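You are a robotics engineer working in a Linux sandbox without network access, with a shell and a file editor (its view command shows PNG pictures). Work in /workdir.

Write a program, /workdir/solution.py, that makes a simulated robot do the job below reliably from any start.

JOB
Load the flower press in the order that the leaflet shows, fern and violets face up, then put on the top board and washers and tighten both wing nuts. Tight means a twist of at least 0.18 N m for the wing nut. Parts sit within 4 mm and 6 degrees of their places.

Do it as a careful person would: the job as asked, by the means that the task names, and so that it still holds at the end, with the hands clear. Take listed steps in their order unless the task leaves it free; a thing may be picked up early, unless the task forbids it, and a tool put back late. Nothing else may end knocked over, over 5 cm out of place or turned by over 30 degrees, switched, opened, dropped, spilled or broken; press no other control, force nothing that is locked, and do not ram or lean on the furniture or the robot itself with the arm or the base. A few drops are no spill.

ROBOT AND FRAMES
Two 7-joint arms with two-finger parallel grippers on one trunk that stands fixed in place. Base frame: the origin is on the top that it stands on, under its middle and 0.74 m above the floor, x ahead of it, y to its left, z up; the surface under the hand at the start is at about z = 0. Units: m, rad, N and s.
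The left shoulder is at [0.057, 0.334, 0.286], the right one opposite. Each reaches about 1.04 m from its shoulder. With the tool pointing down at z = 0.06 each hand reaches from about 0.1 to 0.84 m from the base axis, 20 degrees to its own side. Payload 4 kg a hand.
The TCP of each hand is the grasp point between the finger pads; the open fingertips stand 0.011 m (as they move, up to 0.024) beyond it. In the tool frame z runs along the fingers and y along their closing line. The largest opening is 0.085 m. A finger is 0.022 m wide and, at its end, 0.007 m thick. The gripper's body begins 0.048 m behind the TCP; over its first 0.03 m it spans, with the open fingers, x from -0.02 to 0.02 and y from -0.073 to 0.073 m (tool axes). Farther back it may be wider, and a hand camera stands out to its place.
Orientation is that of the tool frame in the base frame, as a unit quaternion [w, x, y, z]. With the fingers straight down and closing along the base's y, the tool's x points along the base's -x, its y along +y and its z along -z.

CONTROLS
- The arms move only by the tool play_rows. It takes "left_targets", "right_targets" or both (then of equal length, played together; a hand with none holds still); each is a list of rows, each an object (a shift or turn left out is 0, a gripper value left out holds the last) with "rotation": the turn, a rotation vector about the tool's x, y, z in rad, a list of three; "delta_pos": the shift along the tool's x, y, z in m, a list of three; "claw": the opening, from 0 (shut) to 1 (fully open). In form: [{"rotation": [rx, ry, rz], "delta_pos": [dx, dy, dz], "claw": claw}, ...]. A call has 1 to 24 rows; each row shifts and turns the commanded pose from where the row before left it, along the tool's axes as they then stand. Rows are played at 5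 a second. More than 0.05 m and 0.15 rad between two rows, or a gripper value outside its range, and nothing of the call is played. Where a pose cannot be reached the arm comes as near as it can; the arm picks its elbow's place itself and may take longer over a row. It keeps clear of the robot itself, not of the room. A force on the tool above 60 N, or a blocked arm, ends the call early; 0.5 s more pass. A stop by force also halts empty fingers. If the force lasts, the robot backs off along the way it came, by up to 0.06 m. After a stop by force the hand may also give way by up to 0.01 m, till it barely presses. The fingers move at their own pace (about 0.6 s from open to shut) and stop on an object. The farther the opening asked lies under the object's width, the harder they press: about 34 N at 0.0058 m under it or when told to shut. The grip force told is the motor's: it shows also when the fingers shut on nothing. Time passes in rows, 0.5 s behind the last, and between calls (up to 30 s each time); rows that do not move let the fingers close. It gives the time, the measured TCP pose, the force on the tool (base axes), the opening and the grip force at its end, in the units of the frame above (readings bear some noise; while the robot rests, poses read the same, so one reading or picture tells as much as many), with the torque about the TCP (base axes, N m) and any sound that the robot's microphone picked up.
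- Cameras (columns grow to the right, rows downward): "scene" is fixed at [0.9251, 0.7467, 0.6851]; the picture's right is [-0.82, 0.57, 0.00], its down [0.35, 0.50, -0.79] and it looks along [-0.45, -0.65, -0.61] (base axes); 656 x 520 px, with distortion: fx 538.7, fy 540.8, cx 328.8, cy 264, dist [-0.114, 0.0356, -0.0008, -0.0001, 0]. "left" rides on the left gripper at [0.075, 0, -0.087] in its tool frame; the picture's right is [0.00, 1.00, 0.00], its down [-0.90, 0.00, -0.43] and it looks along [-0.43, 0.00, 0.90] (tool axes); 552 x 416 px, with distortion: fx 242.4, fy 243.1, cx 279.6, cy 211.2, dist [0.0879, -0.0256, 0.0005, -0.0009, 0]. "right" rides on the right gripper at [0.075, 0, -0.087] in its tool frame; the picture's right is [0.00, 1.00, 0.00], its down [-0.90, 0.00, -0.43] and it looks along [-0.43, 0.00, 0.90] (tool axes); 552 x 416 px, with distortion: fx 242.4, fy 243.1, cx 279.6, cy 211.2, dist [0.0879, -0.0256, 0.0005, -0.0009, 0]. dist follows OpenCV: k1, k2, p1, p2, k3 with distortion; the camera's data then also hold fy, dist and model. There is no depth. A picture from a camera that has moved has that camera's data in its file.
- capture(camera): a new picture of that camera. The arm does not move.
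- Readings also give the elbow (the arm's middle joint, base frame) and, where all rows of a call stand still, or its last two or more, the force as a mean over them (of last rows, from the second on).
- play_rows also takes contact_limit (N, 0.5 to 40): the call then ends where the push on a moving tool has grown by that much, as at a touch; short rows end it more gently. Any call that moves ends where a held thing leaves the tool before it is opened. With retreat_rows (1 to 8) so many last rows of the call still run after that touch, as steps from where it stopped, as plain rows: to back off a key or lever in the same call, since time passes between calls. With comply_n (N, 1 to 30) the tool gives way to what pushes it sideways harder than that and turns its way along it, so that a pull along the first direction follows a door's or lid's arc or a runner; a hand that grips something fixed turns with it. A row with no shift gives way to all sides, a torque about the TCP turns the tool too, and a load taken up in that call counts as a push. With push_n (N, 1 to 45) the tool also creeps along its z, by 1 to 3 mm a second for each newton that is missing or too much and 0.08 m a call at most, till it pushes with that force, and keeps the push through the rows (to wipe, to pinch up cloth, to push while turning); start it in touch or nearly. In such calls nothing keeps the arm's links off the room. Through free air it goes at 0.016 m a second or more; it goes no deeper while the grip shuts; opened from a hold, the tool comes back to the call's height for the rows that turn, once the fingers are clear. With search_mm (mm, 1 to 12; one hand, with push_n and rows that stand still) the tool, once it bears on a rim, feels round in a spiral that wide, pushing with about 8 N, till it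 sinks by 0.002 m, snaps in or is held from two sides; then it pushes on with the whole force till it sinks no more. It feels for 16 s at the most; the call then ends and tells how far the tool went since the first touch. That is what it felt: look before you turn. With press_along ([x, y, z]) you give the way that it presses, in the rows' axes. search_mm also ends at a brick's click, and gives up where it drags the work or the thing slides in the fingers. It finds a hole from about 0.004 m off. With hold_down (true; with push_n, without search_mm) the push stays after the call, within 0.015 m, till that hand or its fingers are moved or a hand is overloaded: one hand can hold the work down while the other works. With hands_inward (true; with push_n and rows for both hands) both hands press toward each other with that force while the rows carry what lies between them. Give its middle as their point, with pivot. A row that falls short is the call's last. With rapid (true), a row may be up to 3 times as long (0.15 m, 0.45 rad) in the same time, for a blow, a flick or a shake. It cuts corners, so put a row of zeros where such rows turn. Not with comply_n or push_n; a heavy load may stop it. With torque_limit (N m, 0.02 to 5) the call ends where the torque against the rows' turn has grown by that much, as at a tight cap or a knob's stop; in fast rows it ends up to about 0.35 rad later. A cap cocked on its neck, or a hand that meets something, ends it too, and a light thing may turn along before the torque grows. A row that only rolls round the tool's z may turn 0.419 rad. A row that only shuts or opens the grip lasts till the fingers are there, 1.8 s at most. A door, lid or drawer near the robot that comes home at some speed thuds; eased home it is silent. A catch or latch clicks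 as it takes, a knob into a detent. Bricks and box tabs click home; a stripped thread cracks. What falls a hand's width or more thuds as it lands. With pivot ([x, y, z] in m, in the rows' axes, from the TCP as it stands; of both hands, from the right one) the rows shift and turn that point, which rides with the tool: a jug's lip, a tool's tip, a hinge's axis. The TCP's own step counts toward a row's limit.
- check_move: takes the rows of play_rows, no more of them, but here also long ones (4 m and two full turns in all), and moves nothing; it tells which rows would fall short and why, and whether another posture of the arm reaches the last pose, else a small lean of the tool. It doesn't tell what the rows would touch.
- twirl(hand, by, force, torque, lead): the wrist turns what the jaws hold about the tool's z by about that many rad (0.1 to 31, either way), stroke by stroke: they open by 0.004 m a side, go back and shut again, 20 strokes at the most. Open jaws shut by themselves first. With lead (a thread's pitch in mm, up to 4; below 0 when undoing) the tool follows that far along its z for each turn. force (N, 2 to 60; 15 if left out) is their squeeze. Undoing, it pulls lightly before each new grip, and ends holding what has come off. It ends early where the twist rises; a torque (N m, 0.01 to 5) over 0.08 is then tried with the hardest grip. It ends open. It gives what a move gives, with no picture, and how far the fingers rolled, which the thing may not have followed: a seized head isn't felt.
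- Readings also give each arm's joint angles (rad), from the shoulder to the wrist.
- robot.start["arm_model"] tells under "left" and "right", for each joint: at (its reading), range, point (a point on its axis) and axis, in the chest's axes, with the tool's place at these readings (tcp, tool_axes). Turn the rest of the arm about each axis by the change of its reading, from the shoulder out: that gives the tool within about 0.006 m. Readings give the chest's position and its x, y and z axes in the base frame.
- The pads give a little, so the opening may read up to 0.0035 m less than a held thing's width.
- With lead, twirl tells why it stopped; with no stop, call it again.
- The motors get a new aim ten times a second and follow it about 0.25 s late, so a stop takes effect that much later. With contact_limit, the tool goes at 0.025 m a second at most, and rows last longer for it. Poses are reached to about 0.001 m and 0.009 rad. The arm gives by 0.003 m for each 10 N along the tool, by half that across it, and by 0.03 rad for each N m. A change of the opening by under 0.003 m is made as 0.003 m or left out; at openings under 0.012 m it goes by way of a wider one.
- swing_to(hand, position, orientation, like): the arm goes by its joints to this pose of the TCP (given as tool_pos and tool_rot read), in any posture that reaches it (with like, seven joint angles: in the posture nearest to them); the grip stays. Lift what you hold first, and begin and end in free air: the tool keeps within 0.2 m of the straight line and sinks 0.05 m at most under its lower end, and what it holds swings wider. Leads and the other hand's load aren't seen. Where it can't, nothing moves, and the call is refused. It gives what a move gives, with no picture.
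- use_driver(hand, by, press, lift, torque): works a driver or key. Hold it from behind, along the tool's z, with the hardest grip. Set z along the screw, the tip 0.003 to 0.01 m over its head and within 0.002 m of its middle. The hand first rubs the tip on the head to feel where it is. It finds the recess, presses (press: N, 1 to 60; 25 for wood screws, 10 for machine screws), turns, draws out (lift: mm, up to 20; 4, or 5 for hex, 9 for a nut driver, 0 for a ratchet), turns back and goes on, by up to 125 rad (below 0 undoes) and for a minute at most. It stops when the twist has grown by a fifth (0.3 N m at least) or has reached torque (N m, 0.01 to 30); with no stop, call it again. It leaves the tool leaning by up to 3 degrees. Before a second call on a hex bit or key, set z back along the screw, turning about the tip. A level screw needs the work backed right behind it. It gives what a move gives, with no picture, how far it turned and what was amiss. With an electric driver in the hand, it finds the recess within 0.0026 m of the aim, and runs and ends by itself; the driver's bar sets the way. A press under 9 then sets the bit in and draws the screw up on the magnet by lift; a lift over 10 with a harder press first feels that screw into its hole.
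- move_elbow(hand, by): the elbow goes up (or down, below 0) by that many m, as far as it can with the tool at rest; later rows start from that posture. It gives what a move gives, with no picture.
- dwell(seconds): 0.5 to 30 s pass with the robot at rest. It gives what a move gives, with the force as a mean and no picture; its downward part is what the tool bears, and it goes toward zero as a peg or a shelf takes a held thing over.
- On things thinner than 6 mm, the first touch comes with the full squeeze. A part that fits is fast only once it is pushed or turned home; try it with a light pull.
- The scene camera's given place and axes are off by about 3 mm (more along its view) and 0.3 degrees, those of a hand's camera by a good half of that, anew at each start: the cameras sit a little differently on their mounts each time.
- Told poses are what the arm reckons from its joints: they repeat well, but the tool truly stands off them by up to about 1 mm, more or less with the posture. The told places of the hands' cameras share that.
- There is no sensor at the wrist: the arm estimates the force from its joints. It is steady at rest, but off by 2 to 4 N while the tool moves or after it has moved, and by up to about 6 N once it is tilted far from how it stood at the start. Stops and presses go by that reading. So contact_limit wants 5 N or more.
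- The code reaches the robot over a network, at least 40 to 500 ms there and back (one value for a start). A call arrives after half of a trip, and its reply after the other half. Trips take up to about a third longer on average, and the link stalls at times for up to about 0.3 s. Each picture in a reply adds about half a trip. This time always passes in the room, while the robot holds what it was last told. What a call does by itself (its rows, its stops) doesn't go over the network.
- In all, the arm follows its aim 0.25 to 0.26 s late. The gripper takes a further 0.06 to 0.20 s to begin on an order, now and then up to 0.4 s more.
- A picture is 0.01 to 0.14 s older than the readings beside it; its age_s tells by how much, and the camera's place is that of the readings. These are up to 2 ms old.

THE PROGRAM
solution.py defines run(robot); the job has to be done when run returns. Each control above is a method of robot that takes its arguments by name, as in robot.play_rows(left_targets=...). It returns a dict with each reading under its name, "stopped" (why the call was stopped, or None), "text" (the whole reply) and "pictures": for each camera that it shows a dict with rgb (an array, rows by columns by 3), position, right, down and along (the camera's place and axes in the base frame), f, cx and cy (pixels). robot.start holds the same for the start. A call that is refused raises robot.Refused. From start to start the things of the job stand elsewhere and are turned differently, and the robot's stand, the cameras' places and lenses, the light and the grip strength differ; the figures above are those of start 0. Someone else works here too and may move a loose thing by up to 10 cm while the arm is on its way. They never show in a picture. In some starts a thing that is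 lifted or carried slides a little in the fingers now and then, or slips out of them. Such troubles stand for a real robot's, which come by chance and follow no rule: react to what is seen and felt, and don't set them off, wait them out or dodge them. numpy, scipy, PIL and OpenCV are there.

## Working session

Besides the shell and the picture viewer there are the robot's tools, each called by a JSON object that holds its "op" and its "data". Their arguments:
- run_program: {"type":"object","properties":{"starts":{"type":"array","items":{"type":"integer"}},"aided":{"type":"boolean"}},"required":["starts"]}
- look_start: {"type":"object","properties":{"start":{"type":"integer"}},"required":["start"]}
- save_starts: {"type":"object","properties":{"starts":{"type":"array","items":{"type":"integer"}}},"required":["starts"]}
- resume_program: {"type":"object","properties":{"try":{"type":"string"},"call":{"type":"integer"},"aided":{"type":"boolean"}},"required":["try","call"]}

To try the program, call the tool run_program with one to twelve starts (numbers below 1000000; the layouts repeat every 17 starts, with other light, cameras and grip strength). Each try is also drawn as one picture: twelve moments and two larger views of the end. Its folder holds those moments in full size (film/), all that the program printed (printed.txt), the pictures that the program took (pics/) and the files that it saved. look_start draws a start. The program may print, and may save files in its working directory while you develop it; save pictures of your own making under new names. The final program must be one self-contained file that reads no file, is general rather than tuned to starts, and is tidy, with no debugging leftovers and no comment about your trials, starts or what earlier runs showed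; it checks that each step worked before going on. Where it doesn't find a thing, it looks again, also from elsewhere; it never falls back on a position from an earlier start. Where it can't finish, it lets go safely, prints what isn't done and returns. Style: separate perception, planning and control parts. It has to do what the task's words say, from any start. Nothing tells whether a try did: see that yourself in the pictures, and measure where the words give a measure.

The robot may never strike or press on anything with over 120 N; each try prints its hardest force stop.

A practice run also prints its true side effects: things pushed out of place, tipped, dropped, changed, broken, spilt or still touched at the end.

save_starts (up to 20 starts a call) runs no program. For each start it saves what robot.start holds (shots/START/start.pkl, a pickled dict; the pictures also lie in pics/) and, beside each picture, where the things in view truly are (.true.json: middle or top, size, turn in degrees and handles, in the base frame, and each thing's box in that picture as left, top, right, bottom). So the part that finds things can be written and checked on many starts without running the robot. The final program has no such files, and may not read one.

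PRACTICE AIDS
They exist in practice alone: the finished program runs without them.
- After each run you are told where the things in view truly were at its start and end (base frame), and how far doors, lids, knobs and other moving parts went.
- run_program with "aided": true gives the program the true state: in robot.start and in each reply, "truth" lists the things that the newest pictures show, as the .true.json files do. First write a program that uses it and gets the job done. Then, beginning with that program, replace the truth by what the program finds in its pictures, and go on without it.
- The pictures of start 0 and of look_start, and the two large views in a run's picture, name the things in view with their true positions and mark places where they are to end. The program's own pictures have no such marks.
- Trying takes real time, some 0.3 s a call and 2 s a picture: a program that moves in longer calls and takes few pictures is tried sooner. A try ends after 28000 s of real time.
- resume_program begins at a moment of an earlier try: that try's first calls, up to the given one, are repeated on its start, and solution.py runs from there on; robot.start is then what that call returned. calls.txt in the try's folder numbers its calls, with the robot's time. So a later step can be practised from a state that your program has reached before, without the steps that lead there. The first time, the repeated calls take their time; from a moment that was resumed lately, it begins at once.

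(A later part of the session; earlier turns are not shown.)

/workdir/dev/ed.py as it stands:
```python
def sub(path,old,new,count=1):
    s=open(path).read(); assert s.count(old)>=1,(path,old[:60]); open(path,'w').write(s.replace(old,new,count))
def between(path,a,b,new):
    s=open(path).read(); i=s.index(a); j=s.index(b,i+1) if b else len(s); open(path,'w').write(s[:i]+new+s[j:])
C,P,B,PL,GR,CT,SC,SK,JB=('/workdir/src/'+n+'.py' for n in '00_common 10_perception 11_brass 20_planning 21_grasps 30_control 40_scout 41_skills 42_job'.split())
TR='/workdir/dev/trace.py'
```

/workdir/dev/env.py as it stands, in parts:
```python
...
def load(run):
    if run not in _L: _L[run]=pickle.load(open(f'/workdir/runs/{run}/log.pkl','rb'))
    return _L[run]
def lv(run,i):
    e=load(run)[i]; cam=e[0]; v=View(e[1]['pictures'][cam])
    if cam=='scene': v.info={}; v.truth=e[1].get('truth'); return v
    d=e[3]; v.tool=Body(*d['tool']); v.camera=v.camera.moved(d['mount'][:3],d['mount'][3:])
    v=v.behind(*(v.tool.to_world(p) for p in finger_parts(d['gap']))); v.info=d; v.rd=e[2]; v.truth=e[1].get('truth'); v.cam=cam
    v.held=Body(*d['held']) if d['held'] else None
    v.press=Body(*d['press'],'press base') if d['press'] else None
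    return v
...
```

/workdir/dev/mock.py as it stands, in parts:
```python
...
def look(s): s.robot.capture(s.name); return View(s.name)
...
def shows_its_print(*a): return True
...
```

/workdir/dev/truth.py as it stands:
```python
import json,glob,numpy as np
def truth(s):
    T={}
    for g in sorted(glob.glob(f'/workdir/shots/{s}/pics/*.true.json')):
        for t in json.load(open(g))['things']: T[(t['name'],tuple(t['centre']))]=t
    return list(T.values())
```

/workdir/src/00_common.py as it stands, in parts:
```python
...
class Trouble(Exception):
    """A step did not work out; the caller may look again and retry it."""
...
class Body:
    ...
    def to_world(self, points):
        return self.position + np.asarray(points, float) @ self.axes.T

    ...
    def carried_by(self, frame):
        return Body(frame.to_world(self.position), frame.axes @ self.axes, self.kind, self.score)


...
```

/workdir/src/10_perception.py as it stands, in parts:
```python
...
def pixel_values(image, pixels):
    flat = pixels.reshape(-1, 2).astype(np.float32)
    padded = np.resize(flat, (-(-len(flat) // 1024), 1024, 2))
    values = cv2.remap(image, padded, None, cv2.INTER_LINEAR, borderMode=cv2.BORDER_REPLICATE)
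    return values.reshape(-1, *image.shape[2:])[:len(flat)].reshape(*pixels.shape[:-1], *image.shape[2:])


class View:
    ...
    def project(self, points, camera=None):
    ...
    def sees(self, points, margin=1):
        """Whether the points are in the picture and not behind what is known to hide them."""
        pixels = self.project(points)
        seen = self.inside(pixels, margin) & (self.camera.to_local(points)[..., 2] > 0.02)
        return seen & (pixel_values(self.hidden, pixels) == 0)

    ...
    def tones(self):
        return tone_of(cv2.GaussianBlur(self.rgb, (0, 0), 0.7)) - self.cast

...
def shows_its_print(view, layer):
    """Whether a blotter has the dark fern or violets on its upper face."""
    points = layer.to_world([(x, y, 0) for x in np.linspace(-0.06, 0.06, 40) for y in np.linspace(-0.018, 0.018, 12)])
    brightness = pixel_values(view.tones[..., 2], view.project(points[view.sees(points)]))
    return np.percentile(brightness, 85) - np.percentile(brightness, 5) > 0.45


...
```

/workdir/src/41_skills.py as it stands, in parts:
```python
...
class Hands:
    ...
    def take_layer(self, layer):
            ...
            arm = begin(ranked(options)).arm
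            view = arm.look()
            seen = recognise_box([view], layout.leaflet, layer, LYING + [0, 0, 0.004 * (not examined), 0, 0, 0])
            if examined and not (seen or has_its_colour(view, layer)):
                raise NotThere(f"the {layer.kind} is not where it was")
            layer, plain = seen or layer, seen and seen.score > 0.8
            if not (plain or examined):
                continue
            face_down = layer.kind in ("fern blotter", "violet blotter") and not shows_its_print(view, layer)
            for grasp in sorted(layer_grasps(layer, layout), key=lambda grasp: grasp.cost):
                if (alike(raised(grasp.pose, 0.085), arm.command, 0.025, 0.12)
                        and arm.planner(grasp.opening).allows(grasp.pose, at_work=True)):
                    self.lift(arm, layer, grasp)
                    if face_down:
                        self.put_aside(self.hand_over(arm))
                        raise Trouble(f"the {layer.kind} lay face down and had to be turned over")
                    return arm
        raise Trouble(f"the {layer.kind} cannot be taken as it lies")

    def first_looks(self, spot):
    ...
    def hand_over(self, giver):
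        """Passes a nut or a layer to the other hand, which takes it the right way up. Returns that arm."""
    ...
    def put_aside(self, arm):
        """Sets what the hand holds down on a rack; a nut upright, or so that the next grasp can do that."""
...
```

View /workdir/dev/a.png

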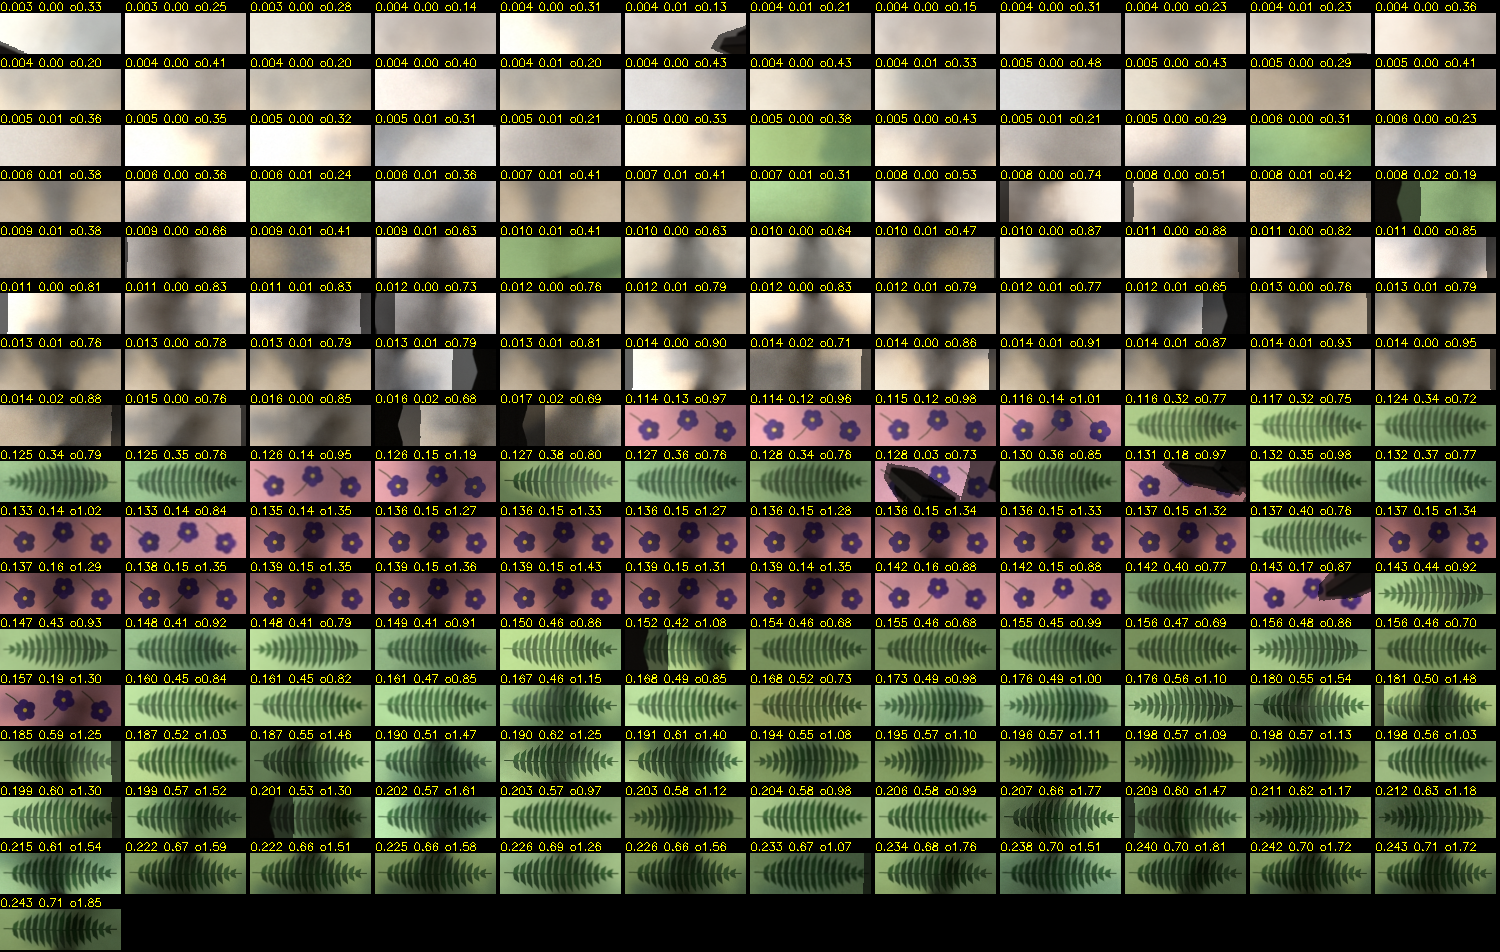

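```bash
cd /workdir && cat > /tmp/e.py <<'E'
exec(open('/workdir/dev/ed.py').read())
sub(P,'''    """Whether a blotter has the dark fern or violets on its upper face."""
    points = layer.to_world([(x, y, 0) for x in np.linspace(-0.06, 0.06, 40) for y in np.linspace(-0.018, 0.018, 12)])
    brightness = pixel_values(view.tones[..., 2], view.project(points[view.sees(points)]))
    return np.percentile(brightness, 85) - np.percentile(brightness, 5) > 0.45
''','''    """Whether a blotter has the fern or the violets on its upper face. Unlike shadows, they have sharp outlines."""
    points = layer.to_world(np.array([[(x, y, 0) for x in range(-60, 61)] for y in range(-18, 19)]) / 1000)
    brightness = pixel_values(view.tones[..., 2], view.project(points))
    detail = np.abs(cv2.GaussianBlur(brightness, (0, 0), 1) - cv2.GaussianBlur(brightness, (0, 0), 3))
    return np.percentile(detail * ndimage.binary_erosion(view.sees(points), np.ones((13, 13))), 92) > 0.05
''')
sub(SK,'''            face_down = layer.kind in ("fern blotter", "violet blotter") and not shows_its_print(view, layer)
''','')
sub(SK,'''                    if face_down:
                        self.put_aside(self.hand_over(arm))
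                        raise Trouble(f"the {layer.kind} lay face down and had to be turned over")
                    return arm
        raise Trouble(f"the {layer.kind} cannot be taken as it lies")
''','''                    self.check_face(arm)
                    return arm
        raise Trouble(f"the {layer.kind} cannot be taken as it lies")

    def check_face(self, arm):
        """Turns a held fern or violet blotter over onto a rack if it shows its plain face."""
        blotter = arm.held.carried_by(arm.frame)
        if blotter.kind in ("fern blotter", "violet blotter") and not shows_its_print(arm.look(), blotter):
            self.put_aside(self.hand_over(arm))
            raise Trouble(f"the {blotter.kind} lay face down and had to be turned over")
''')
E
python3 /tmp/e.py; cat > /tmp/g2.py <<'E'
exec(open('/workdir/dev/env.py').read())
out=pickle.load(open('/workdir/dev/prints.pkl','rb')); v=[]
for run,i,kind,how,rgb,br,seen in out:
    br=np.ascontiguousarray(br[2:-2]); seen=seen[2:-2]
    d=np.abs(cv2.GaussianBlur(br,(0,0),1)-cv2.GaussianBlur(br,(0,0),3)); v.append(np.percentile(d*ndimage.binary_erosion(seen,np.ones((13,13))),92))
np.set_printoptions(precision=3); print(np.sort(v)[80:100])
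for run,i,kind,how,*_ in out:
    if how=='held' and run[:3] in('040','043','041') :
        w=lv(run,i); print(run,i,kind,shows_its_print(w,w.held.carried_by(w.tool)),end='; ')
E
python3 /tmp/g2.py; echo; grep -n -B12 -A3 "stroke stopped" dev/mock.py | cut -c1-220; cat dev/mall.sh
```

```text
[0.014 0.014 0.015 0.015 0.015 0.015 0.015 0.015 0.017 0.018 0.094 0.121 0.127 0.127 0.127 0.127 0.127 0.13  0.135 0.137]
040_start13 36 fern blotter True; 040_start13 37 fern blotter True; 040_start13 40 cover blotter False; 040_start13 41 cover blotter False; 040_start4 28 fern blotter True; 040_start4 37 fern blotter True; 040_start4 38 fern blotter True; 040_start4 41 cover blotter False; 040_start4 42 cover blotter False; 041_start12 24 fern blotter False; 041_start12 29 fern blotter True; 041_start12 30 fern blotter True; 041_start12 38 cover blotter False; 041_start12 39 cover blotter False; 041_start13 30 fern blotter False; 041_start13 34 fern blotter True; 041_start13 35 fern blotter True; 041_start13 38 cover blotter False; 041_start13 39 cover blotter False; 043_start12 26 fern blotter True; 043_start12 27 fern blotter True; 043_start12 38 cover blotter False; 043_start12 45 cover blotter False; 043_start12 46 cover blotter False; 043_start13 36 fern blotter True; 043_start13 37 fern blotter True; 043_start13 45 cover blotter False; 043_start13 46 cover blotter False; 043_start4 25 fern blotter True; 043_start4 26 fern blotter True; 043_start4 39 cover blotter False; 043_start4 40 cover blotter False; 043_start5 15 fern blotter True; 043_start5 16 fern blotter True; 043_start5 27 cover blotter False; 043_start5 28 cover blotter False; 
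149-def sweep(s,a,b):
150-    _sweep(s,a,b); t=nearest(a[:3],BRASS_MIDDLE,0.04); W['notes'].add('sweep')
151-    if t: t.position=t.position+0.7*(b-a)[:3]; lay(t)
152-Arm.sweep=sweep
153-_drag=Arm.drag
154-def drag(s,a,b):
155-    s.go(raised(a,0.022)); s.go(a); s.go(b); s.rise(0.06); t=nearest(a[:3],[*LAYER_SIZE,'washer'],0.04); W['notes'].add('drag')
156-    if t: t.position=t.position+0.9*(b-a)[:3]; lay(t)
157-Arm.drag=drag
158-def turn_tight(s,first):
159-    last=s.command[3]-first; W['hub']=0.0137
160-    for k in range(3):
161:        if k and s.spin(-np.pi,NUT_GAP) or s.spin(s.command[3]-last+FEELING_TURN*(k==2),0.0): W['hub']=0; raise Trouble('stroke stopped')
162-    W['hub']=0; W['t']+=90; W['tight'].append(int(np.argmin(np.linalg.norm(studs_of(W['press'])-s.pose[:3],axis=1)))); say('tight',s.name)
163-Arm.turn_tight=turn_tight
164-_begin=begin
#!/bin/bash
export OMP_NUM_THREADS=1 OPENBLAS_NUM_THREADS=1
cd /workdir; python3 dev/mock.py "range(0,17,2)" "$1" > /tmp/m0.txt 2>&1 & python3 dev/mock.py "range(1,17,2)" "$1" > /tmp/m1.txt 2>&1; wait; cat /tmp/m0.txt /tmp/m1.txt | sort -n -s | cut -c1-230
```

```bash
cd /workdir && dev/build.sh && python3 dev/lint.py; wc -l solution.py src/*.py; cat dev/build.sh; cat dev/mall.sh
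```

```text
2855 solution.py
undefined set()
unused set()
unknown attrs set()
long lines 0
  2855 solution.py
   193 src/00_common.py
   474 src/10_perception.py
   188 src/11_brass.py
   412 src/20_planning.py
   381 src/21_grasps.py
   417 src/30_control.py
   255 src/40_scout.py
   373 src/41_skills.py
   162 src/42_job.py
  5710 total
#!/bin/bash
# usage: dev/build.sh extra files... (appended after the src parts)
cd /workdir; cat src/*.py "$@" > solution.py; python3 -m py_compile solution.py && wc -l solution.py
#!/bin/bash
export OMP_NUM_THREADS=1 OPENBLAS_NUM_THREADS=1
cd /workdir; python3 dev/mock.py "range(0,17,2)" "$1" > /tmp/m0.txt 2>&1 & python3 dev/mock.py "range(1,17,2)" "$1" > /tmp/m1.txt 2>&1; wait; cat /tmp/m0.txt /tmp/m1.txt | sort -n -s | cut -c1-230
```

```bash
cd /workdir && cat src/42_job.py
```

```text
# ======================================================================================
# The job: its steps in order
# ======================================================================================

ATTEMPTS = 14


class Job:
    def __init__(self, robot):
        self.layout = Layout(floor=LEAFLET_LENGTH * np.cos(LEAFLET_LEAN) + 0.01)
        readings = dict(robot.start)
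        self.arms = [Arm(robot, name, readings, self.layout) for name in SIDES]
        self.arms[0].other, self.arms[1].other = self.arms[::-1]
        self.scout = Scout(robot, self.arms, self.layout)
        self.hands = Hands(self.arms, self.layout, self.scout)
        self.order = None

    def prepare(self, again):
        for arm in self.arms:
            if not again:
                arm.rise(HIGH_TRAVEL - arm.command[2])
        self.order = self.order or self.scout.survey()
        for arm in self.arms:
            if not arm.mount.any():
                self.scout.calibrate(arm)

    def busy_arm(self):
        return min(self.arms, key=lambda arm: arm.parked)

    def take(self, places, take_at):
        for place in places:
            with suppress(NotThere, NoWay):
                return take_at(place)
        raise Trouble("the next part is nowhere to be seen or out of reach")

    def load_layer(self, again, kind):
        """A layer that has been lost is fetched before another of its kind, as it may lie in that one's way."""
        layout, scout, busy = self.layout, self.scout, self.busy_arm()
        known = sorted((layer for layer in layout.layers if layer.kind == kind),
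                       key=lambda layer: np.linalg.norm(layer.position - shoulder(busy.side)))
        others = scout.search_layer(kind, busy.command[:3])
        lost = again and len(known) + layout.stack.count(kind) < LAYER_COUNT[kind]
        if again and scout.note_stacked(scout.view_press() if lost else scout.locate_press(), kind):
            return
        places = itertools.chain(others, known * (busy.attempt > 4)) if lost else itertools.chain(known, others)
        arm = self.take(places, self.hands.take_layer)
        if arm:
            self.hands.place_layer(arm)
            if not scout.note_stacked(arm.look(), kind):
                raise Trouble(f"the {kind} does not lie flat on the stack")

    def take_upright(self, kind, near):
        """Takes a washer, or a wing nut so that it can be held upright. Returns the arm, or None if it is on a stud."""
        hands = self.hands
        for _ in range(4):
            arm = self.take(self.scout.search_brass(kind, near), lambda spot: hands.take_brass(spot, kind))
            if arm and kind == "wing nut" and by_its_foot(arm.held):
                arm = hands.hand_over(arm)
            if arm is None or kind == "washer" or abs(upright_pitch(arm.held)) < 0.4:
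                return arm
            hands.put_aside(arm)
            near = self.scout.brass[-1].position
        raise Trouble("the wing nut does not stand up")

    def put_on_stud(self, again, kind):
        layout, hands, near = self.layout, self.hands, self.busy_arm().command[:3]
        if again:
            view, arm = self.scout.locate_press(), self.busy_arm()
            landed = [(kind, end) for end in layout.free_ends(kind) if hands.is_on_stud(arm, view, kind, end)]
            layout.fitted += landed
            if landed:
                return
            self.scout.note_brass(view)
        arm = self.take_upright(kind, near)
        if arm:
            studs = studs_of(layout.press)
            end = min(layout.free_ends(kind), key=lambda end: np.linalg.norm(studs[end] - shoulder(arm.side)))
            hands.place_brass(arm, end)
            if not hands.is_on_stud(arm, arm.look(), kind, end):
                raise Trouble(f"the {kind} is not on its stud")
            layout.fitted.append((kind, end))

    def tighten(self, again, end):
        layout, hands = self.layout, self.hands
        if again and not hands.seen_on_stud([self.scout.locate_press()], "wing nut", end):
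            layout.fitted[:] = [fitted for fitted in layout.fitted if fitted != ("wing nut", end)]
            self.put_on_both("wing nut")
        hands.tighten_nut(hands.steady_press(end).other, end)

    def check_nut(self, again, end):
        """Looks whether a nut that felt tight is down on its washer."""
        self.scout.locate_press()
        nut = self.hands.measure_nut_on_stud(self.busy_arm(), end)
        if nut.position[2] > self.layout.stack_top + WASHER_THICKNESS + 0.004:
            self.tighten(False, end)
            raise Trouble("the wing nut had stuck above its washer")

    def recover(self):
        """Empties the hands and lifts them clear."""
        for arm in sorted(self.arms, key=lambda arm: -arm.command[2]):
            if not arm.held and arm.grips:
                arm.let_go()
            arm.get_clear()
        for arm in self.arms:
            if arm.held:
                self.hands.put_aside(arm)

    def persist(self, step, *arguments):
        """Does a step, and after a trouble does it again from empty hands."""
        for attempt in range(ATTEMPTS):
            for arm in self.arms:
                arm.attempt = attempt
            try:
                self.recover()
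                if attempt % 3 == 2 and self.order:
                    self.scout.survey_again()
                return step(attempt > 0, *arguments)
            except (Trouble, ValueError, cv2.error) as trouble:
                print(f"Trouble: {trouble}.")
        raise Trouble(f"a step failed {ATTEMPTS} times")

    def load_layers(self):
        for kind in self.order:
            self.persist(self.load_layer, kind)

    def put_on_both(self, kind):
        while self.layout.free_ends(kind):
            self.persist(self.put_on_stud, kind)

    def tighten_both(self):
        for step, end in itertools.product((self.tighten, self.check_nut), (0, 1)):
            self.persist(step, end)

    def leave(self):
        with suppress(Trouble):
            self.recover()
        for arm in self.arms:
            with suppress(Trouble):
                arm.park()

    def do(self):
        stages = [("finding the things", lambda: self.persist(self.prepare)),
                  ("loading the layers and the top board", self.load_layers),
                  ("finding the washers and the wing nuts", self.scout.survey_racks),
                  ("putting on the washers", lambda: self.put_on_both("washer")),
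                  ("putting on the wing nuts", lambda: self.put_on_both("wing nut")),
                  ("tightening the wing nuts", self.tighten_both)]
        try:
            while stages:
                stages[0][1]()
                stages.pop(0)
            print("Done: the press is loaded and both wing nuts are tight.")
        except Trouble as trouble:
            print(f"Giving up, as {trouble}. Not done: {', '.join(name for name, _ in stages)}.")
        finally:
            self.leave()


def run(robot):
    Job(robot).do()
```

```bash
cd /workdir && cat src/41_skills.py; grep -n "def shows_its_print" -A32 src/10_perception.py
```

```text
# ======================================================================================
# The job: taking things and putting them on the press
# ======================================================================================

HOVER = 0.005                           # between the studs' tips and what is about to go over them
PUSHING_GAP = 0.012                     # the fingers pass a stud, but not the washer on it
PINCH_TURNS = np.radians([9, -9, 18, -18, 4.5, -4.5, 13.5, -13.5, 22.5])
PROBES = [(0, 0), (0, 0), (1.3, 0), (-1.3, 0), (0, 1.1), (0, -1.1), (2.5, 0), (-2.5, 0)]    # mm, in tool axes


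class Hands:
    """The skills: each one looks before it acts and raises Trouble when it does not work out."""

    def __init__(self, arms, layout, scout):
        self.arms, self.layout, self.scout = arms, layout, scout
        self.pushes = []                # (place, direction) of the pushes and drags that have been tried
        self.misses = []                # where the thing lay at each of the latest grasps that failed

    def lift(self, arm, thing, grasp):
        self.misses.append(copy.copy(thing))
        arm.close_on(grasp, thing)
        arm.go(raised(arm.command, 0.02), raised(arm.command, max(0.05, TRAVEL_HEIGHT - arm.command[2])))
        self.misses.clear()

    def eludes_fingers(self, thing):
        return sum(apart(thing, miss) < 0.008 for miss in self.misses) > 1

    def take_layer(self, layer):
        """Takes the layer that is thought to lie there. Returns the arm, or None if the layer is on the stack."""
        layout, examined = self.layout, False
        plain = layer in layout.layers
        for _ in range(6):
            layout.layers[:] = [other for other in layout.layers if other is not layer]
            if not plain and not examined:
                layer, examined = self.scout.examine_layer(layer), True
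                if layout.note_if_seated(layer):
                    return None
            options = [Option(arm, [raised(grasp.pose, 0.085)], [grasp.pose], grasp.cost, grasp.opening)
                       for grasp in layer_grasps(layer, layout) for arm in self.arms]
            if examined and (self.eludes_fingers(layer) or layout.is_propped(layer)
                             or not any(feasible(ranked(options)))):
                self.work_free(layer)
                plain = examined = False
                continue
            arm = begin(ranked(options)).arm
            view = arm.look()
            seen = recognise_box([view], layout.leaflet, layer, LYING + [0, 0, 0.004 * (not examined), 0, 0, 0])
            if examined and not (seen or has_its_colour(view, layer)):
                raise NotThere(f"the {layer.kind} is not where it was")
            layer, plain = seen or layer, seen and seen.score > 0.8
            if not (plain or examined):
                continue
            for grasp in sorted(layer_grasps(layer, layout), key=lambda grasp: grasp.cost):
                if (alike(raised(grasp.pose, 0.085), arm.command, 0.025, 0.12)
                        and arm.planner(grasp.opening).allows(grasp.pose, at_work=True)):
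                    self.lift(arm, layer, grasp)
                    self.check_face(arm)
                    return arm
        raise Trouble(f"the {layer.kind} cannot be taken as it lies")

    def check_face(self, arm):
        """Turns a held fern or violet blotter over onto a rack if it shows its plain face."""
        blotter = arm.held.carried_by(arm.frame)
        if blotter.kind in ("fern blotter", "violet blotter") and not shows_its_print(arm.look(), blotter):
            self.put_aside(self.hand_over(arm))
            raise Trouble(f"the {blotter.kind} lay face down and had to be turned over")

    def first_looks(self, spot):
        looks = [np.array([*(middle_of(spot) + 0.015 * UP), yaw, pitch, 0])
                 for yaw in ALL_YAWS for pitch in (0, 0.35, -0.35, 0.7)]
        return [Option(arm, pair, cost=40 * abs(look[4]) + 2 * rank, gap=0.065)
                for look in looks for arm in self.arms for rank, pair in enumerate(look_pairs(look))]

    def take_brass(self, spot, kind):
        """Takes the washer or nut that is thought to lie there. Returns the arm, or None if it is on a stud."""
        part, options = spot, self.first_looks(spot)
        for looks in range(7):
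            option = begin(ranked(options))
            arm, part = option.arm, self.measure_brass(option.arm, part, option.free[1])
            if part.kind != kind:
                raise NotThere(f"this is no {kind}")
            if self.layout.note_if_seated(part):
                self.scout.brass.remove(part)
                return None
            options, at_hand = [], []
            for grasp in brass_grasps(part, self.layout):
                work, pairs = [grasp.pose, raised(grasp.pose, 0.03)], look_pairs(grasp.pose)
                options += [Option(hand, pair, work, grasp.cost + 2 * rank, 0.065)
                            for hand in self.arms for rank, pair in enumerate(pairs)]
                if alike(pairs[0][1], arm.command, 0.03, 0.2):
                    at_hand.append(Option(arm, [], work, grasp.cost - 15 * (1 + looks), grasp.opening, grasp))
            best = None if self.eludes_fingers(part) else next(feasible(ranked(options + at_hand)), None)
            if best in at_hand:
                self.scout.brass.remove(part)
                if kind == "washer" and abs(part.position[2] - PEG_COLLAR) < 0.004:
                    self.layout.pegs.append(part.position + 0.004 * UP)
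                (self.pinch_washer if best.detail.feel else self.lift)(arm, part, best.detail)
                return arm
            if best is None:
                self.work_free(part)
                options = self.first_looks(part)
        raise Trouble(f"the {kind} cannot be taken as it lies")

    def pinch_washer(self, arm, washer, grasp):
        """Takes a washer off level ground. Its rim gives a hold only here and there, so the hand tries round it."""
        with suppress(BadGrip):
            return self.lift(arm, washer, grasp)
        for turned in PINCH_TURNS:
            arm.set_gap(0.05)
            patch = Patch(arm.look().behind(*self.layout.fitted_spaces()), middle_of(washer))
            washer = refine_brass([patch], washer, np.array([0.006, 0.006, 0, 0, 0, 0]))
            if washer.score < 0.6:
                break
            again = [other for other in washer_grasps(washer, self.layout, [grasp.pose[3] - washer.yaw + turned])
                     if arm.planner(other.opening).can_work(arm.command, arm.joints, [other.pose])]
            if again:
                with suppress(BadGrip):
                    return self.lift(arm, washer, min(again, key=lambda other: other.cost))
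        raise Trouble("the washer does not stay between the fingertips")

    def work_free(self, thing):
        """Lets the fingers get at a thing: it is pushed, slid or toppled, or the press is drawn away from it."""
        def repeats(start, end):
            return sum(np.linalg.norm(start[:3] - place) < 0.012 and unit(end[:3] - start[:3]) @ way > 0.9
                       for place, way in self.pushes)

        layout, moved, planners = self.layout, thing, [arm.planner(0.06, alone=True) for arm in self.arms]
        self.misses.clear()
        if thing.kind == "wing nut":
            ways, act, gap = sweeps(thing, layout, planners), Arm.sweep, SWEEP_GAP
        elif thing.kind in LAYER_SIZE and len(layout.press_bears(thing)):
            ways, act, gap, moved = tugs(thing, layout), Arm.tug, TUG_GAP, layout.press
        elif thing.kind in LAYER_SIZE and thing.tilt > STANDING:
            ways, act, gap = topples(thing, layout), Arm.sweep, DRAG_GAP
        else:
            ways, act, gap = drags(thing, layout, planners), Arm.drag, DRAG_GAP
        option = begin(ranked([Option(arm, [raised(start, 0.06)], [start, end, raised(end, 0.07)],
                                      cost + 150 * repeats(start, end), gap)
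                               for cost, start, end in ways for arm in self.arms]))
        start, end = option.work[:2]
        self.pushes.append((start[:3], unit(end[:3] - start[:3])))
        act(option.arm, start, end)
        moved.position = moved.position + 0.8 * (end - start)[:3]
        if moved is not thing:
            self.scout.locate_press()

    def measure_brass(self, arm, guess, second_pose):
        """Looks at a brass part from here and from a second pose, and notes what it is and how it lies."""
        known = self.scout.brass
        known.remove(guess)
        expected = middle_of(guess)
        views = [arm.look()]
        spots = [spot for spot in self.scout.brass_spots(views[0], min(expected[2], BASE_SIZE[2]))
                 if spot.score > 0.2 and apart(spot, guess) < 0.13 and all(apart(spot, part) > 0.012 for part in known)]
        if spots:
            found = middle_of(min(spots, key=lambda spot: apart(spot, guess)))
            follow = shifted(second_pose, found - expected)
            if np.linalg.norm(found - expected) > 0.012 and arm.planner().allows(follow):
                second_pose = follow
            arm.go(second_pose)
            views = [view.behind(*self.layout.fitted_spaces()) for view in (views[0], arm.look())]
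            part = self.layout.settled(fit_brass(views, found), views[1].eye)
            if part.score > 0.6:
                known.append(part)
                return part
        raise NotThere("no brass part lies where one was expected")

    def hand_over(self, giver):
        """Passes a nut or a layer to the other hand, which takes it the right way up. Returns that arm."""
        taker, kind, options = giver.other, giver.held.kind, []
        meetings, width = (layer_meetings, LAYER_SIZE[kind][1]) if kind in LAYER_SIZE else (nut_meetings, NUT_SPAN)
        for cost, offered, pose in meetings(giver.held, giver.side):
            taking = next(ranked([Option(taker, [backed(pose, 0.07)], [pose], gap=width + 0.014)]), None)
            if taking:
                options.append(Option(giver, [offered, backed(offered, 0.07)], cost=cost, detail=taking))
        option = begin(ranked(options))
        hold = giver.held.carried_by(tool_frame(option.free[0])).seen_from(tool_frame(option.detail.work[0]))
        begin(iter([option.detail]), together=True)
        self.watch_held(giver)
        thing = giver.held.carried_by(giver.frame)
        taker.take_over(pose_for(hold, thing), width)
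        if kind in LAYER_SIZE:
            taker.hold(thing.moved(-LAYER_SIZE[kind][2] * UP, [np.pi, 0, 0]), 0.0)
        else:
            taker.hold(thing, WING_TIP_HEIGHT)
        giver.let_go(0.008)
        giver.go(backed(giver.command, 0.07))
        return taker

    def watch_held(self, arm):
        """Looks at what the hand holds and follows a slide. Returns the view, and how far the thing had slid."""
        view, before = arm.look(), arm.held
        guess = before.carried_by(view.tool)
        if before.kind in LAYER_SIZE:
            thing = fit_box([view], guess, HELD)
            found = thing.score > 0.45
        else:
            washers = [corners_of(self.layout.seat("washer", self.layout.stack_top, end)) for end in (0, 1)]
            thing = follow_brass(view.behind(*washers * (before.kind == "wing nut")), guess)
            found = thing.score > 0.5
        if not (found and arm.grips):
            raise BadGrip(f"the {before.kind} does not sit in the fingers as it should")
        arm.held = thing.seen_from(view.tool)
        return view.behind(corners_of(thing)), np.linalg.norm(corners_of(thing) - corners_of(guess), axis=1).max()

    def pose_over(self, arm, underside, end, turned):
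        return pose_for(arm.held, self.layout.seat(arm.held.kind, underside, end, turned))

    def carry_to_press(self, arm, final_height, end):
        """Measures the press and brings what the hand holds above it. Returns the turn that it will go on with.

        A washer is kept level on the way, as it works out of a pinch by the pads' corners when it is tilted.
        """
        for _ in range(3):
            press, options = self.layout.press, []
            for turned in np.pi / 2 * np.arange(4):
                hover, down = (self.pose_over(arm, height, end, turned) for height in (STUD_TOP + HOVER, final_height))
                if abs(wrap(hover[3] - press.yaw, np.pi)) < np.pi / 4:
                    outward = end is not None and heading(hover[3]) @ (hover[:3] - press.position) < 0
                    pitch = hover[4] * (arm.held.kind == "washer")
                    lookouts = cross_lookouts(press) if end is None else [press_lookout(press, hover[3], pitch)]
                    options += [Option(arm, [lookout, raised(hover, 0.025)], [hover, down],
                                       10 * outward + 6 * (rank > 1), detail=turned)
                                for rank, lookout in enumerate(lookouts)]
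            turned = begin(ranked(options)).detail
            if self.scout.measure_press(self.watch_held(arm)[0]):
                arm.travel(self.pose_over(arm, STUD_TOP + HOVER + 0.025, end, turned))
                return turned
            if self.layout.press is press:
                break
        raise Trouble("the press is not where it was")

    def thread_on(self, arm, final_height, end, turned):
        """Lowers what the hand holds over the studs, aiming anew and feeling round if it misses, and lets go."""
        is_brass = end is not None
        for attempt, probe in enumerate(PROBES):
            arm.go(self.pose_over(arm, STUD_TOP + HOVER, end, turned))
            self.watch_held(arm)
            aside = arm.frame.axes @ [*probe, 0] / 1000
            arm.settle(shifted(self.pose_over(arm, STUD_TOP + HOVER, end, turned), aside))
            goal = shifted(self.pose_over(arm, final_height, end, turned), aside)
            if arm.lower(goal, step=0.003) > 0.002 and is_brass and arm.lower(goal, step=0.003) > 0.005 and attempt > 1:
                arm.feel_round()
            short = arm.pose[2] - goal[2]
            if self.has_gone_on(arm, short):
                arm.let_go()
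                arm.go(raised(arm.command, 0.03), raised(arm.command, TRAVEL_HEIGHT - arm.command[2]))
                return
            if is_brass and short > 0.003:
                arm.note_miss()
            arm.rise(0.016 if short < 0.005 else HOVER)
        raise Trouble(f"the {arm.held.kind} does not go over the studs")

    def has_gone_on(self, arm, short):
        """Whether the held thing is over the studs, now that the hand is this much short of its goal."""
        if arm.held.kind in LAYER_SIZE:
            return short < 0.005
        view, slide = self.watch_held(arm)
        if arm.held.kind == "washer":
            return slide < 0.004 and short < 0.005
        return slide < 0.004 and (short < 0.002 or short < 0.007 and stud_in_bore(view, arm.held.carried_by(view.tool)))

    def release_height(self, arm):
        """As low over the stack as the underside of a held thing gets without the fingertips touching."""
        underside = -LAYER_SIZE[arm.held.kind][2] if arm.held.kind in LAYER_SIZE else 0.0
        overhang = underside - arm.held.to_local(fingertip_points(arm.gap))[:, 2].min()
        return self.layout.stack_top + 0.001 + (0.0 if arm.held.kind == "top board" else max(overhang, 0.0))

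    def place_layer(self, arm):
        turned = self.carry_to_press(arm, self.release_height(arm), None)
        self.thread_on(arm, self.release_height(arm), None, turned)

    def place_brass(self, arm, end):
        is_nut = arm.held.kind == "wing nut"
        final_height = STUD_TOP - FREE_RUN - 0.002 if is_nut else self.release_height(arm)
        turned = self.carry_to_press(arm, final_height, end)
        self.scout.pinpoint_stud(self.watch_held(arm)[0], end, is_nut)
        self.thread_on(arm, final_height, end, turned)

    def seen_on_stud(self, views, kind, end):
        """The washer or the nut on a stud, if these views show it there; else None."""
        layout = self.layout
        if kind == "washer":
            guesses = [layout.seat(kind, layout.stack_top, end)]
        else:
            guesses = [layout.seat(kind, height, end, turned) for turned in ALL_YAWS[:12]
                       for height in (STUD_TOP - FREE_RUN - 0.001, layout.stack_top + WASHER_THICKNESS)]
        patches = [Patch(view, middle_of(guesses[0])) for view in views]
        guess = max(guesses, key=lambda guess: sum(patch.support(guess) for patch in patches))
        part = refine_brass(patches, guess, np.array([0.002, 0.002, 0.002, 0, 0, 0.2 * (kind != "washer")]))
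        wings = part.to_world([[(side * out, 0, up) for out, up in (WING_OUTLINE[2:5] * 0.9)] for side in (1, -1)])
        has_wings = kind == "washer" or patches[0].evidence_at(wings).mean(axis=1).min() > -0.2
        return part if part.score > 0.45 and has_wings and apart(part, guess) < 0.006 else None

    def is_on_stud(self, arm, view, kind, end):
        """Whether this arm's view shows such a part on the stud. A washer that has caught on it is pushed down."""
        part, seat = self.seen_on_stud([view], kind, end), self.layout.seat(kind, self.layout.stack_top, end)
        if part and kind == "washer" and part.position[2] > seat.position[2] + 0.0035:
            tips = seat.position + (0.003 + fingertip_depth(PUSHING_GAP)) * UP
            poses = [np.array([*tips, yaw, 0, 0]) for yaw in ALL_YAWS]
            option = begin(ranked([Option(arm, [raised(pose, 0.04)], [pose], gap=PUSHING_GAP) for pose in poses]))
            arm.straddle(Grasp(option.work[0], PUSHING_GAP, PUSHING_GAP))
            arm.rise(0.04)
        return bool(part)

    def put_aside(self, arm):
        """Sets what the hand holds down on a rack; a nut upright, or so that the next grasp can do that."""
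        with suppress(BadGrip):
            self.watch_held(arm)
        others = [part.position for part in self.scout.brass]
        ways = (nut_set_downs(arm.held, arm.gap, self.layout, others) if arm.held.kind == "wing nut"
                else flat_set_downs(arm.held, self.layout, others))
        option = begin(ranked([Option(arm, [raised(pose, 0.06)], [pose], cost) for cost, pose in ways]))
        self.set_down(arm, option.work[0])

    def set_down(self, arm, pose):
        arm.go(raised(pose, 0.02))
        arm.lower(raised(pose, -0.001), step=0.002)
        thing = arm.held.carried_by(arm.frame)
        (self.layout.layers if thing.kind in LAYER_SIZE else self.scout.brass).append(thing)
        arm.let_go()
        arm.go(raised(arm.command, 0.03), raised(arm.command, 0.07))

    def stop_options(self, holder, end):
        press, stud = self.layout.press, studs_of(self.layout.press)[end]
        poses = stop_poses(self.layout, stud)
        planner = Planner(holder.side, holder.kinematics, Layout(), turning_sweep(holder.other.side, stud), STOP_GAP)
        return [Option(holder, [press_lookout(press, press.yaw + turned), raised(pose, 0.06)], [pose],
                       20 * abs(pose[4]) + 3000 * max(0.0, 0.04 - room), STOP_GAP)
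                for pose, room in zip(poses, planner.clearance(poses, at_work=True)) if room > 0
                for turned in (0, np.pi)]

    def steady_press(self, end):
        """Sets one hand's fingers as a stop for the press, clear of the nut at this end. Returns that arm."""
        layout = self.layout
        for _ in range(3):
            option = begin(ranked([option for arm in self.arms for option in self.stop_options(arm, end)]))
            press, holder = layout.press, option.arm
            if self.scout.measure_press(holder.look()):
                stop = tool_frame(option.work[0]).seen_from(press).carried_by(layout.press)
                pose = tool_pose(stop.position, stop.axes)
                holder.travel(raised(pose, 0.06), work=[pose])
                holder.lift_elbow()
                holder.straddle(Grasp(pose, STOP_GAP, STOP_GAP))
                return holder
        raise Trouble("the press does not stay in its place")

    def measure_nut_on_stud(self, worker, end):
        above = studs_of(self.layout.press)[end] + 0.02 * UP
        options = [Option(worker, pair, cost=6 * rank, gap=0.06) for yaw in ALL_YAWS[::2]
                   for rank, pair in enumerate(look_pairs(np.array([*above, yaw, 0, 0])))]
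        second_pose = begin(ranked(options, together=True), together=True).free[1]
        views = [worker.look()]
        worker.go(second_pose)
        nut = self.seen_on_stud(views + [worker.look()], "wing nut", end)
        if nut is None:
            raise NotThere("the wing nut is not on its stud")
        return nut

    def tighten_nut(self, worker, end):
        nut = self.measure_nut_on_stud(worker, end)
        strokes = nut_strokes(nut, self.layout.stack_top + WASHER_THICKNESS, worker.side)
        option = begin(ranked([Option(worker, [raised(first, 0.04)], stroke, cost, NUT_GAP, first)
                               for cost, first, stroke in strokes], together=True), together=True)
        worker.straddle(Grasp(option.detail, 2 * HUB_RADIUS, NUT_GAP))
        worker.turn_tight(option.detail[3] - option.work[-1][3] - FEELING_TURN)
        worker.let_go(NUT_GAP - worker.gap)
        worker.command = worker.pose
        with suppress(Trouble):
            worker.rise(0.06)
            worker.park()
418:def shows_its_print(view, layer):
419-    """Whether a blotter has the fern or the violets on its upper face. Unlike shadows, they have sharp outlines."""
420-    points = layer.to_world(np.array([[(x, y, 0) for x in range(-60, 61)] for y in range(-18, 19)]) / 1000)
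421-    brightness = pixel_values(view.tones[..., 2], view.project(points))
422-    detail = np.abs(cv2.GaussianBlur(brightness, (0, 0), 1) - cv2.GaussianBlur(brightness, (0, 0), 3))
423-    return np.percentile(detail * ndimage.binary_erosion(view.sees(points), np.ones((13, 13))), 92) > 0.05
424-
425-
426-def find_fallen(views, leaflet, guess):
427-    """A layer near guess that may lie at any height and slope, from two views; None if they show none."""
428-    half = np.array(LAYER_SIZE[guess.kind][:2]) / 2
429-    grid = np.array([(x, y) for x in np.arange(-0.114, 0.115, 0.006) for y in np.arange(-0.042, 0.043, 0.004)])
430-    excess = (np.abs(grid) - half).max(axis=1)
431-    within, around = (excess < -0.001) & (excess > -0.012), (excess > 0.001) & (excess < 0.012)
432-    points = np.column_stack([grid, np.zeros(len(grid))])[within | around]
433-    weights = (within / within.sum() - around / around.sum())[within | around]
434-    shares = [np.where(view.hidden, np.float32(0.4), view.share(material_of(guess.kind))) for view in views]
435-
436-    def support(layer):
437-        seen = [pixel_values(share, view.project(layer.to_world(points))) for view, share in zip(views, shares)]
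438-        return np.mean(seen, axis=0) @ weights - apart(layer, guess)
439-
440-    def improved(start):
441-        change, _ = climb(lambda c: support(start.moved(c[:3], c[3:])), np.zeros(6), np.repeat([0.008, 0.12], 3), 400)
442-        return start.moved(change[:3], change[3:])
443-
444-    boxes = [box for top in (0.004, 0.018, 0.035, 0.05, 0.068)
445-             for box in find_boxes(views[0], leaflet, guess.kind, top, 3) if apart(box, guess) < 0.15]
446-    boxes.append(Body.level(*guess.position, guess.yaw, guess.kind))
447-    lying = [guess] + [box.moved(np.zeros(3), [0, slope, 0]) for box in boxes for slope in (-0.3, 0, 0.3)]
448-    standing = [box.moved(np.zeros(3), [lean, 0, 0]) for box in boxes for lean in (-1.25, -0.95, 0.95, 1.25)]
449-    rough = max(map(improved, sorted(lying, key=support)[-4:] + sorted(standing, key=support)[-3:]), key=support)
450-    layer = fit_box(views, improved(rough), ANYHOW, 0.006)
```

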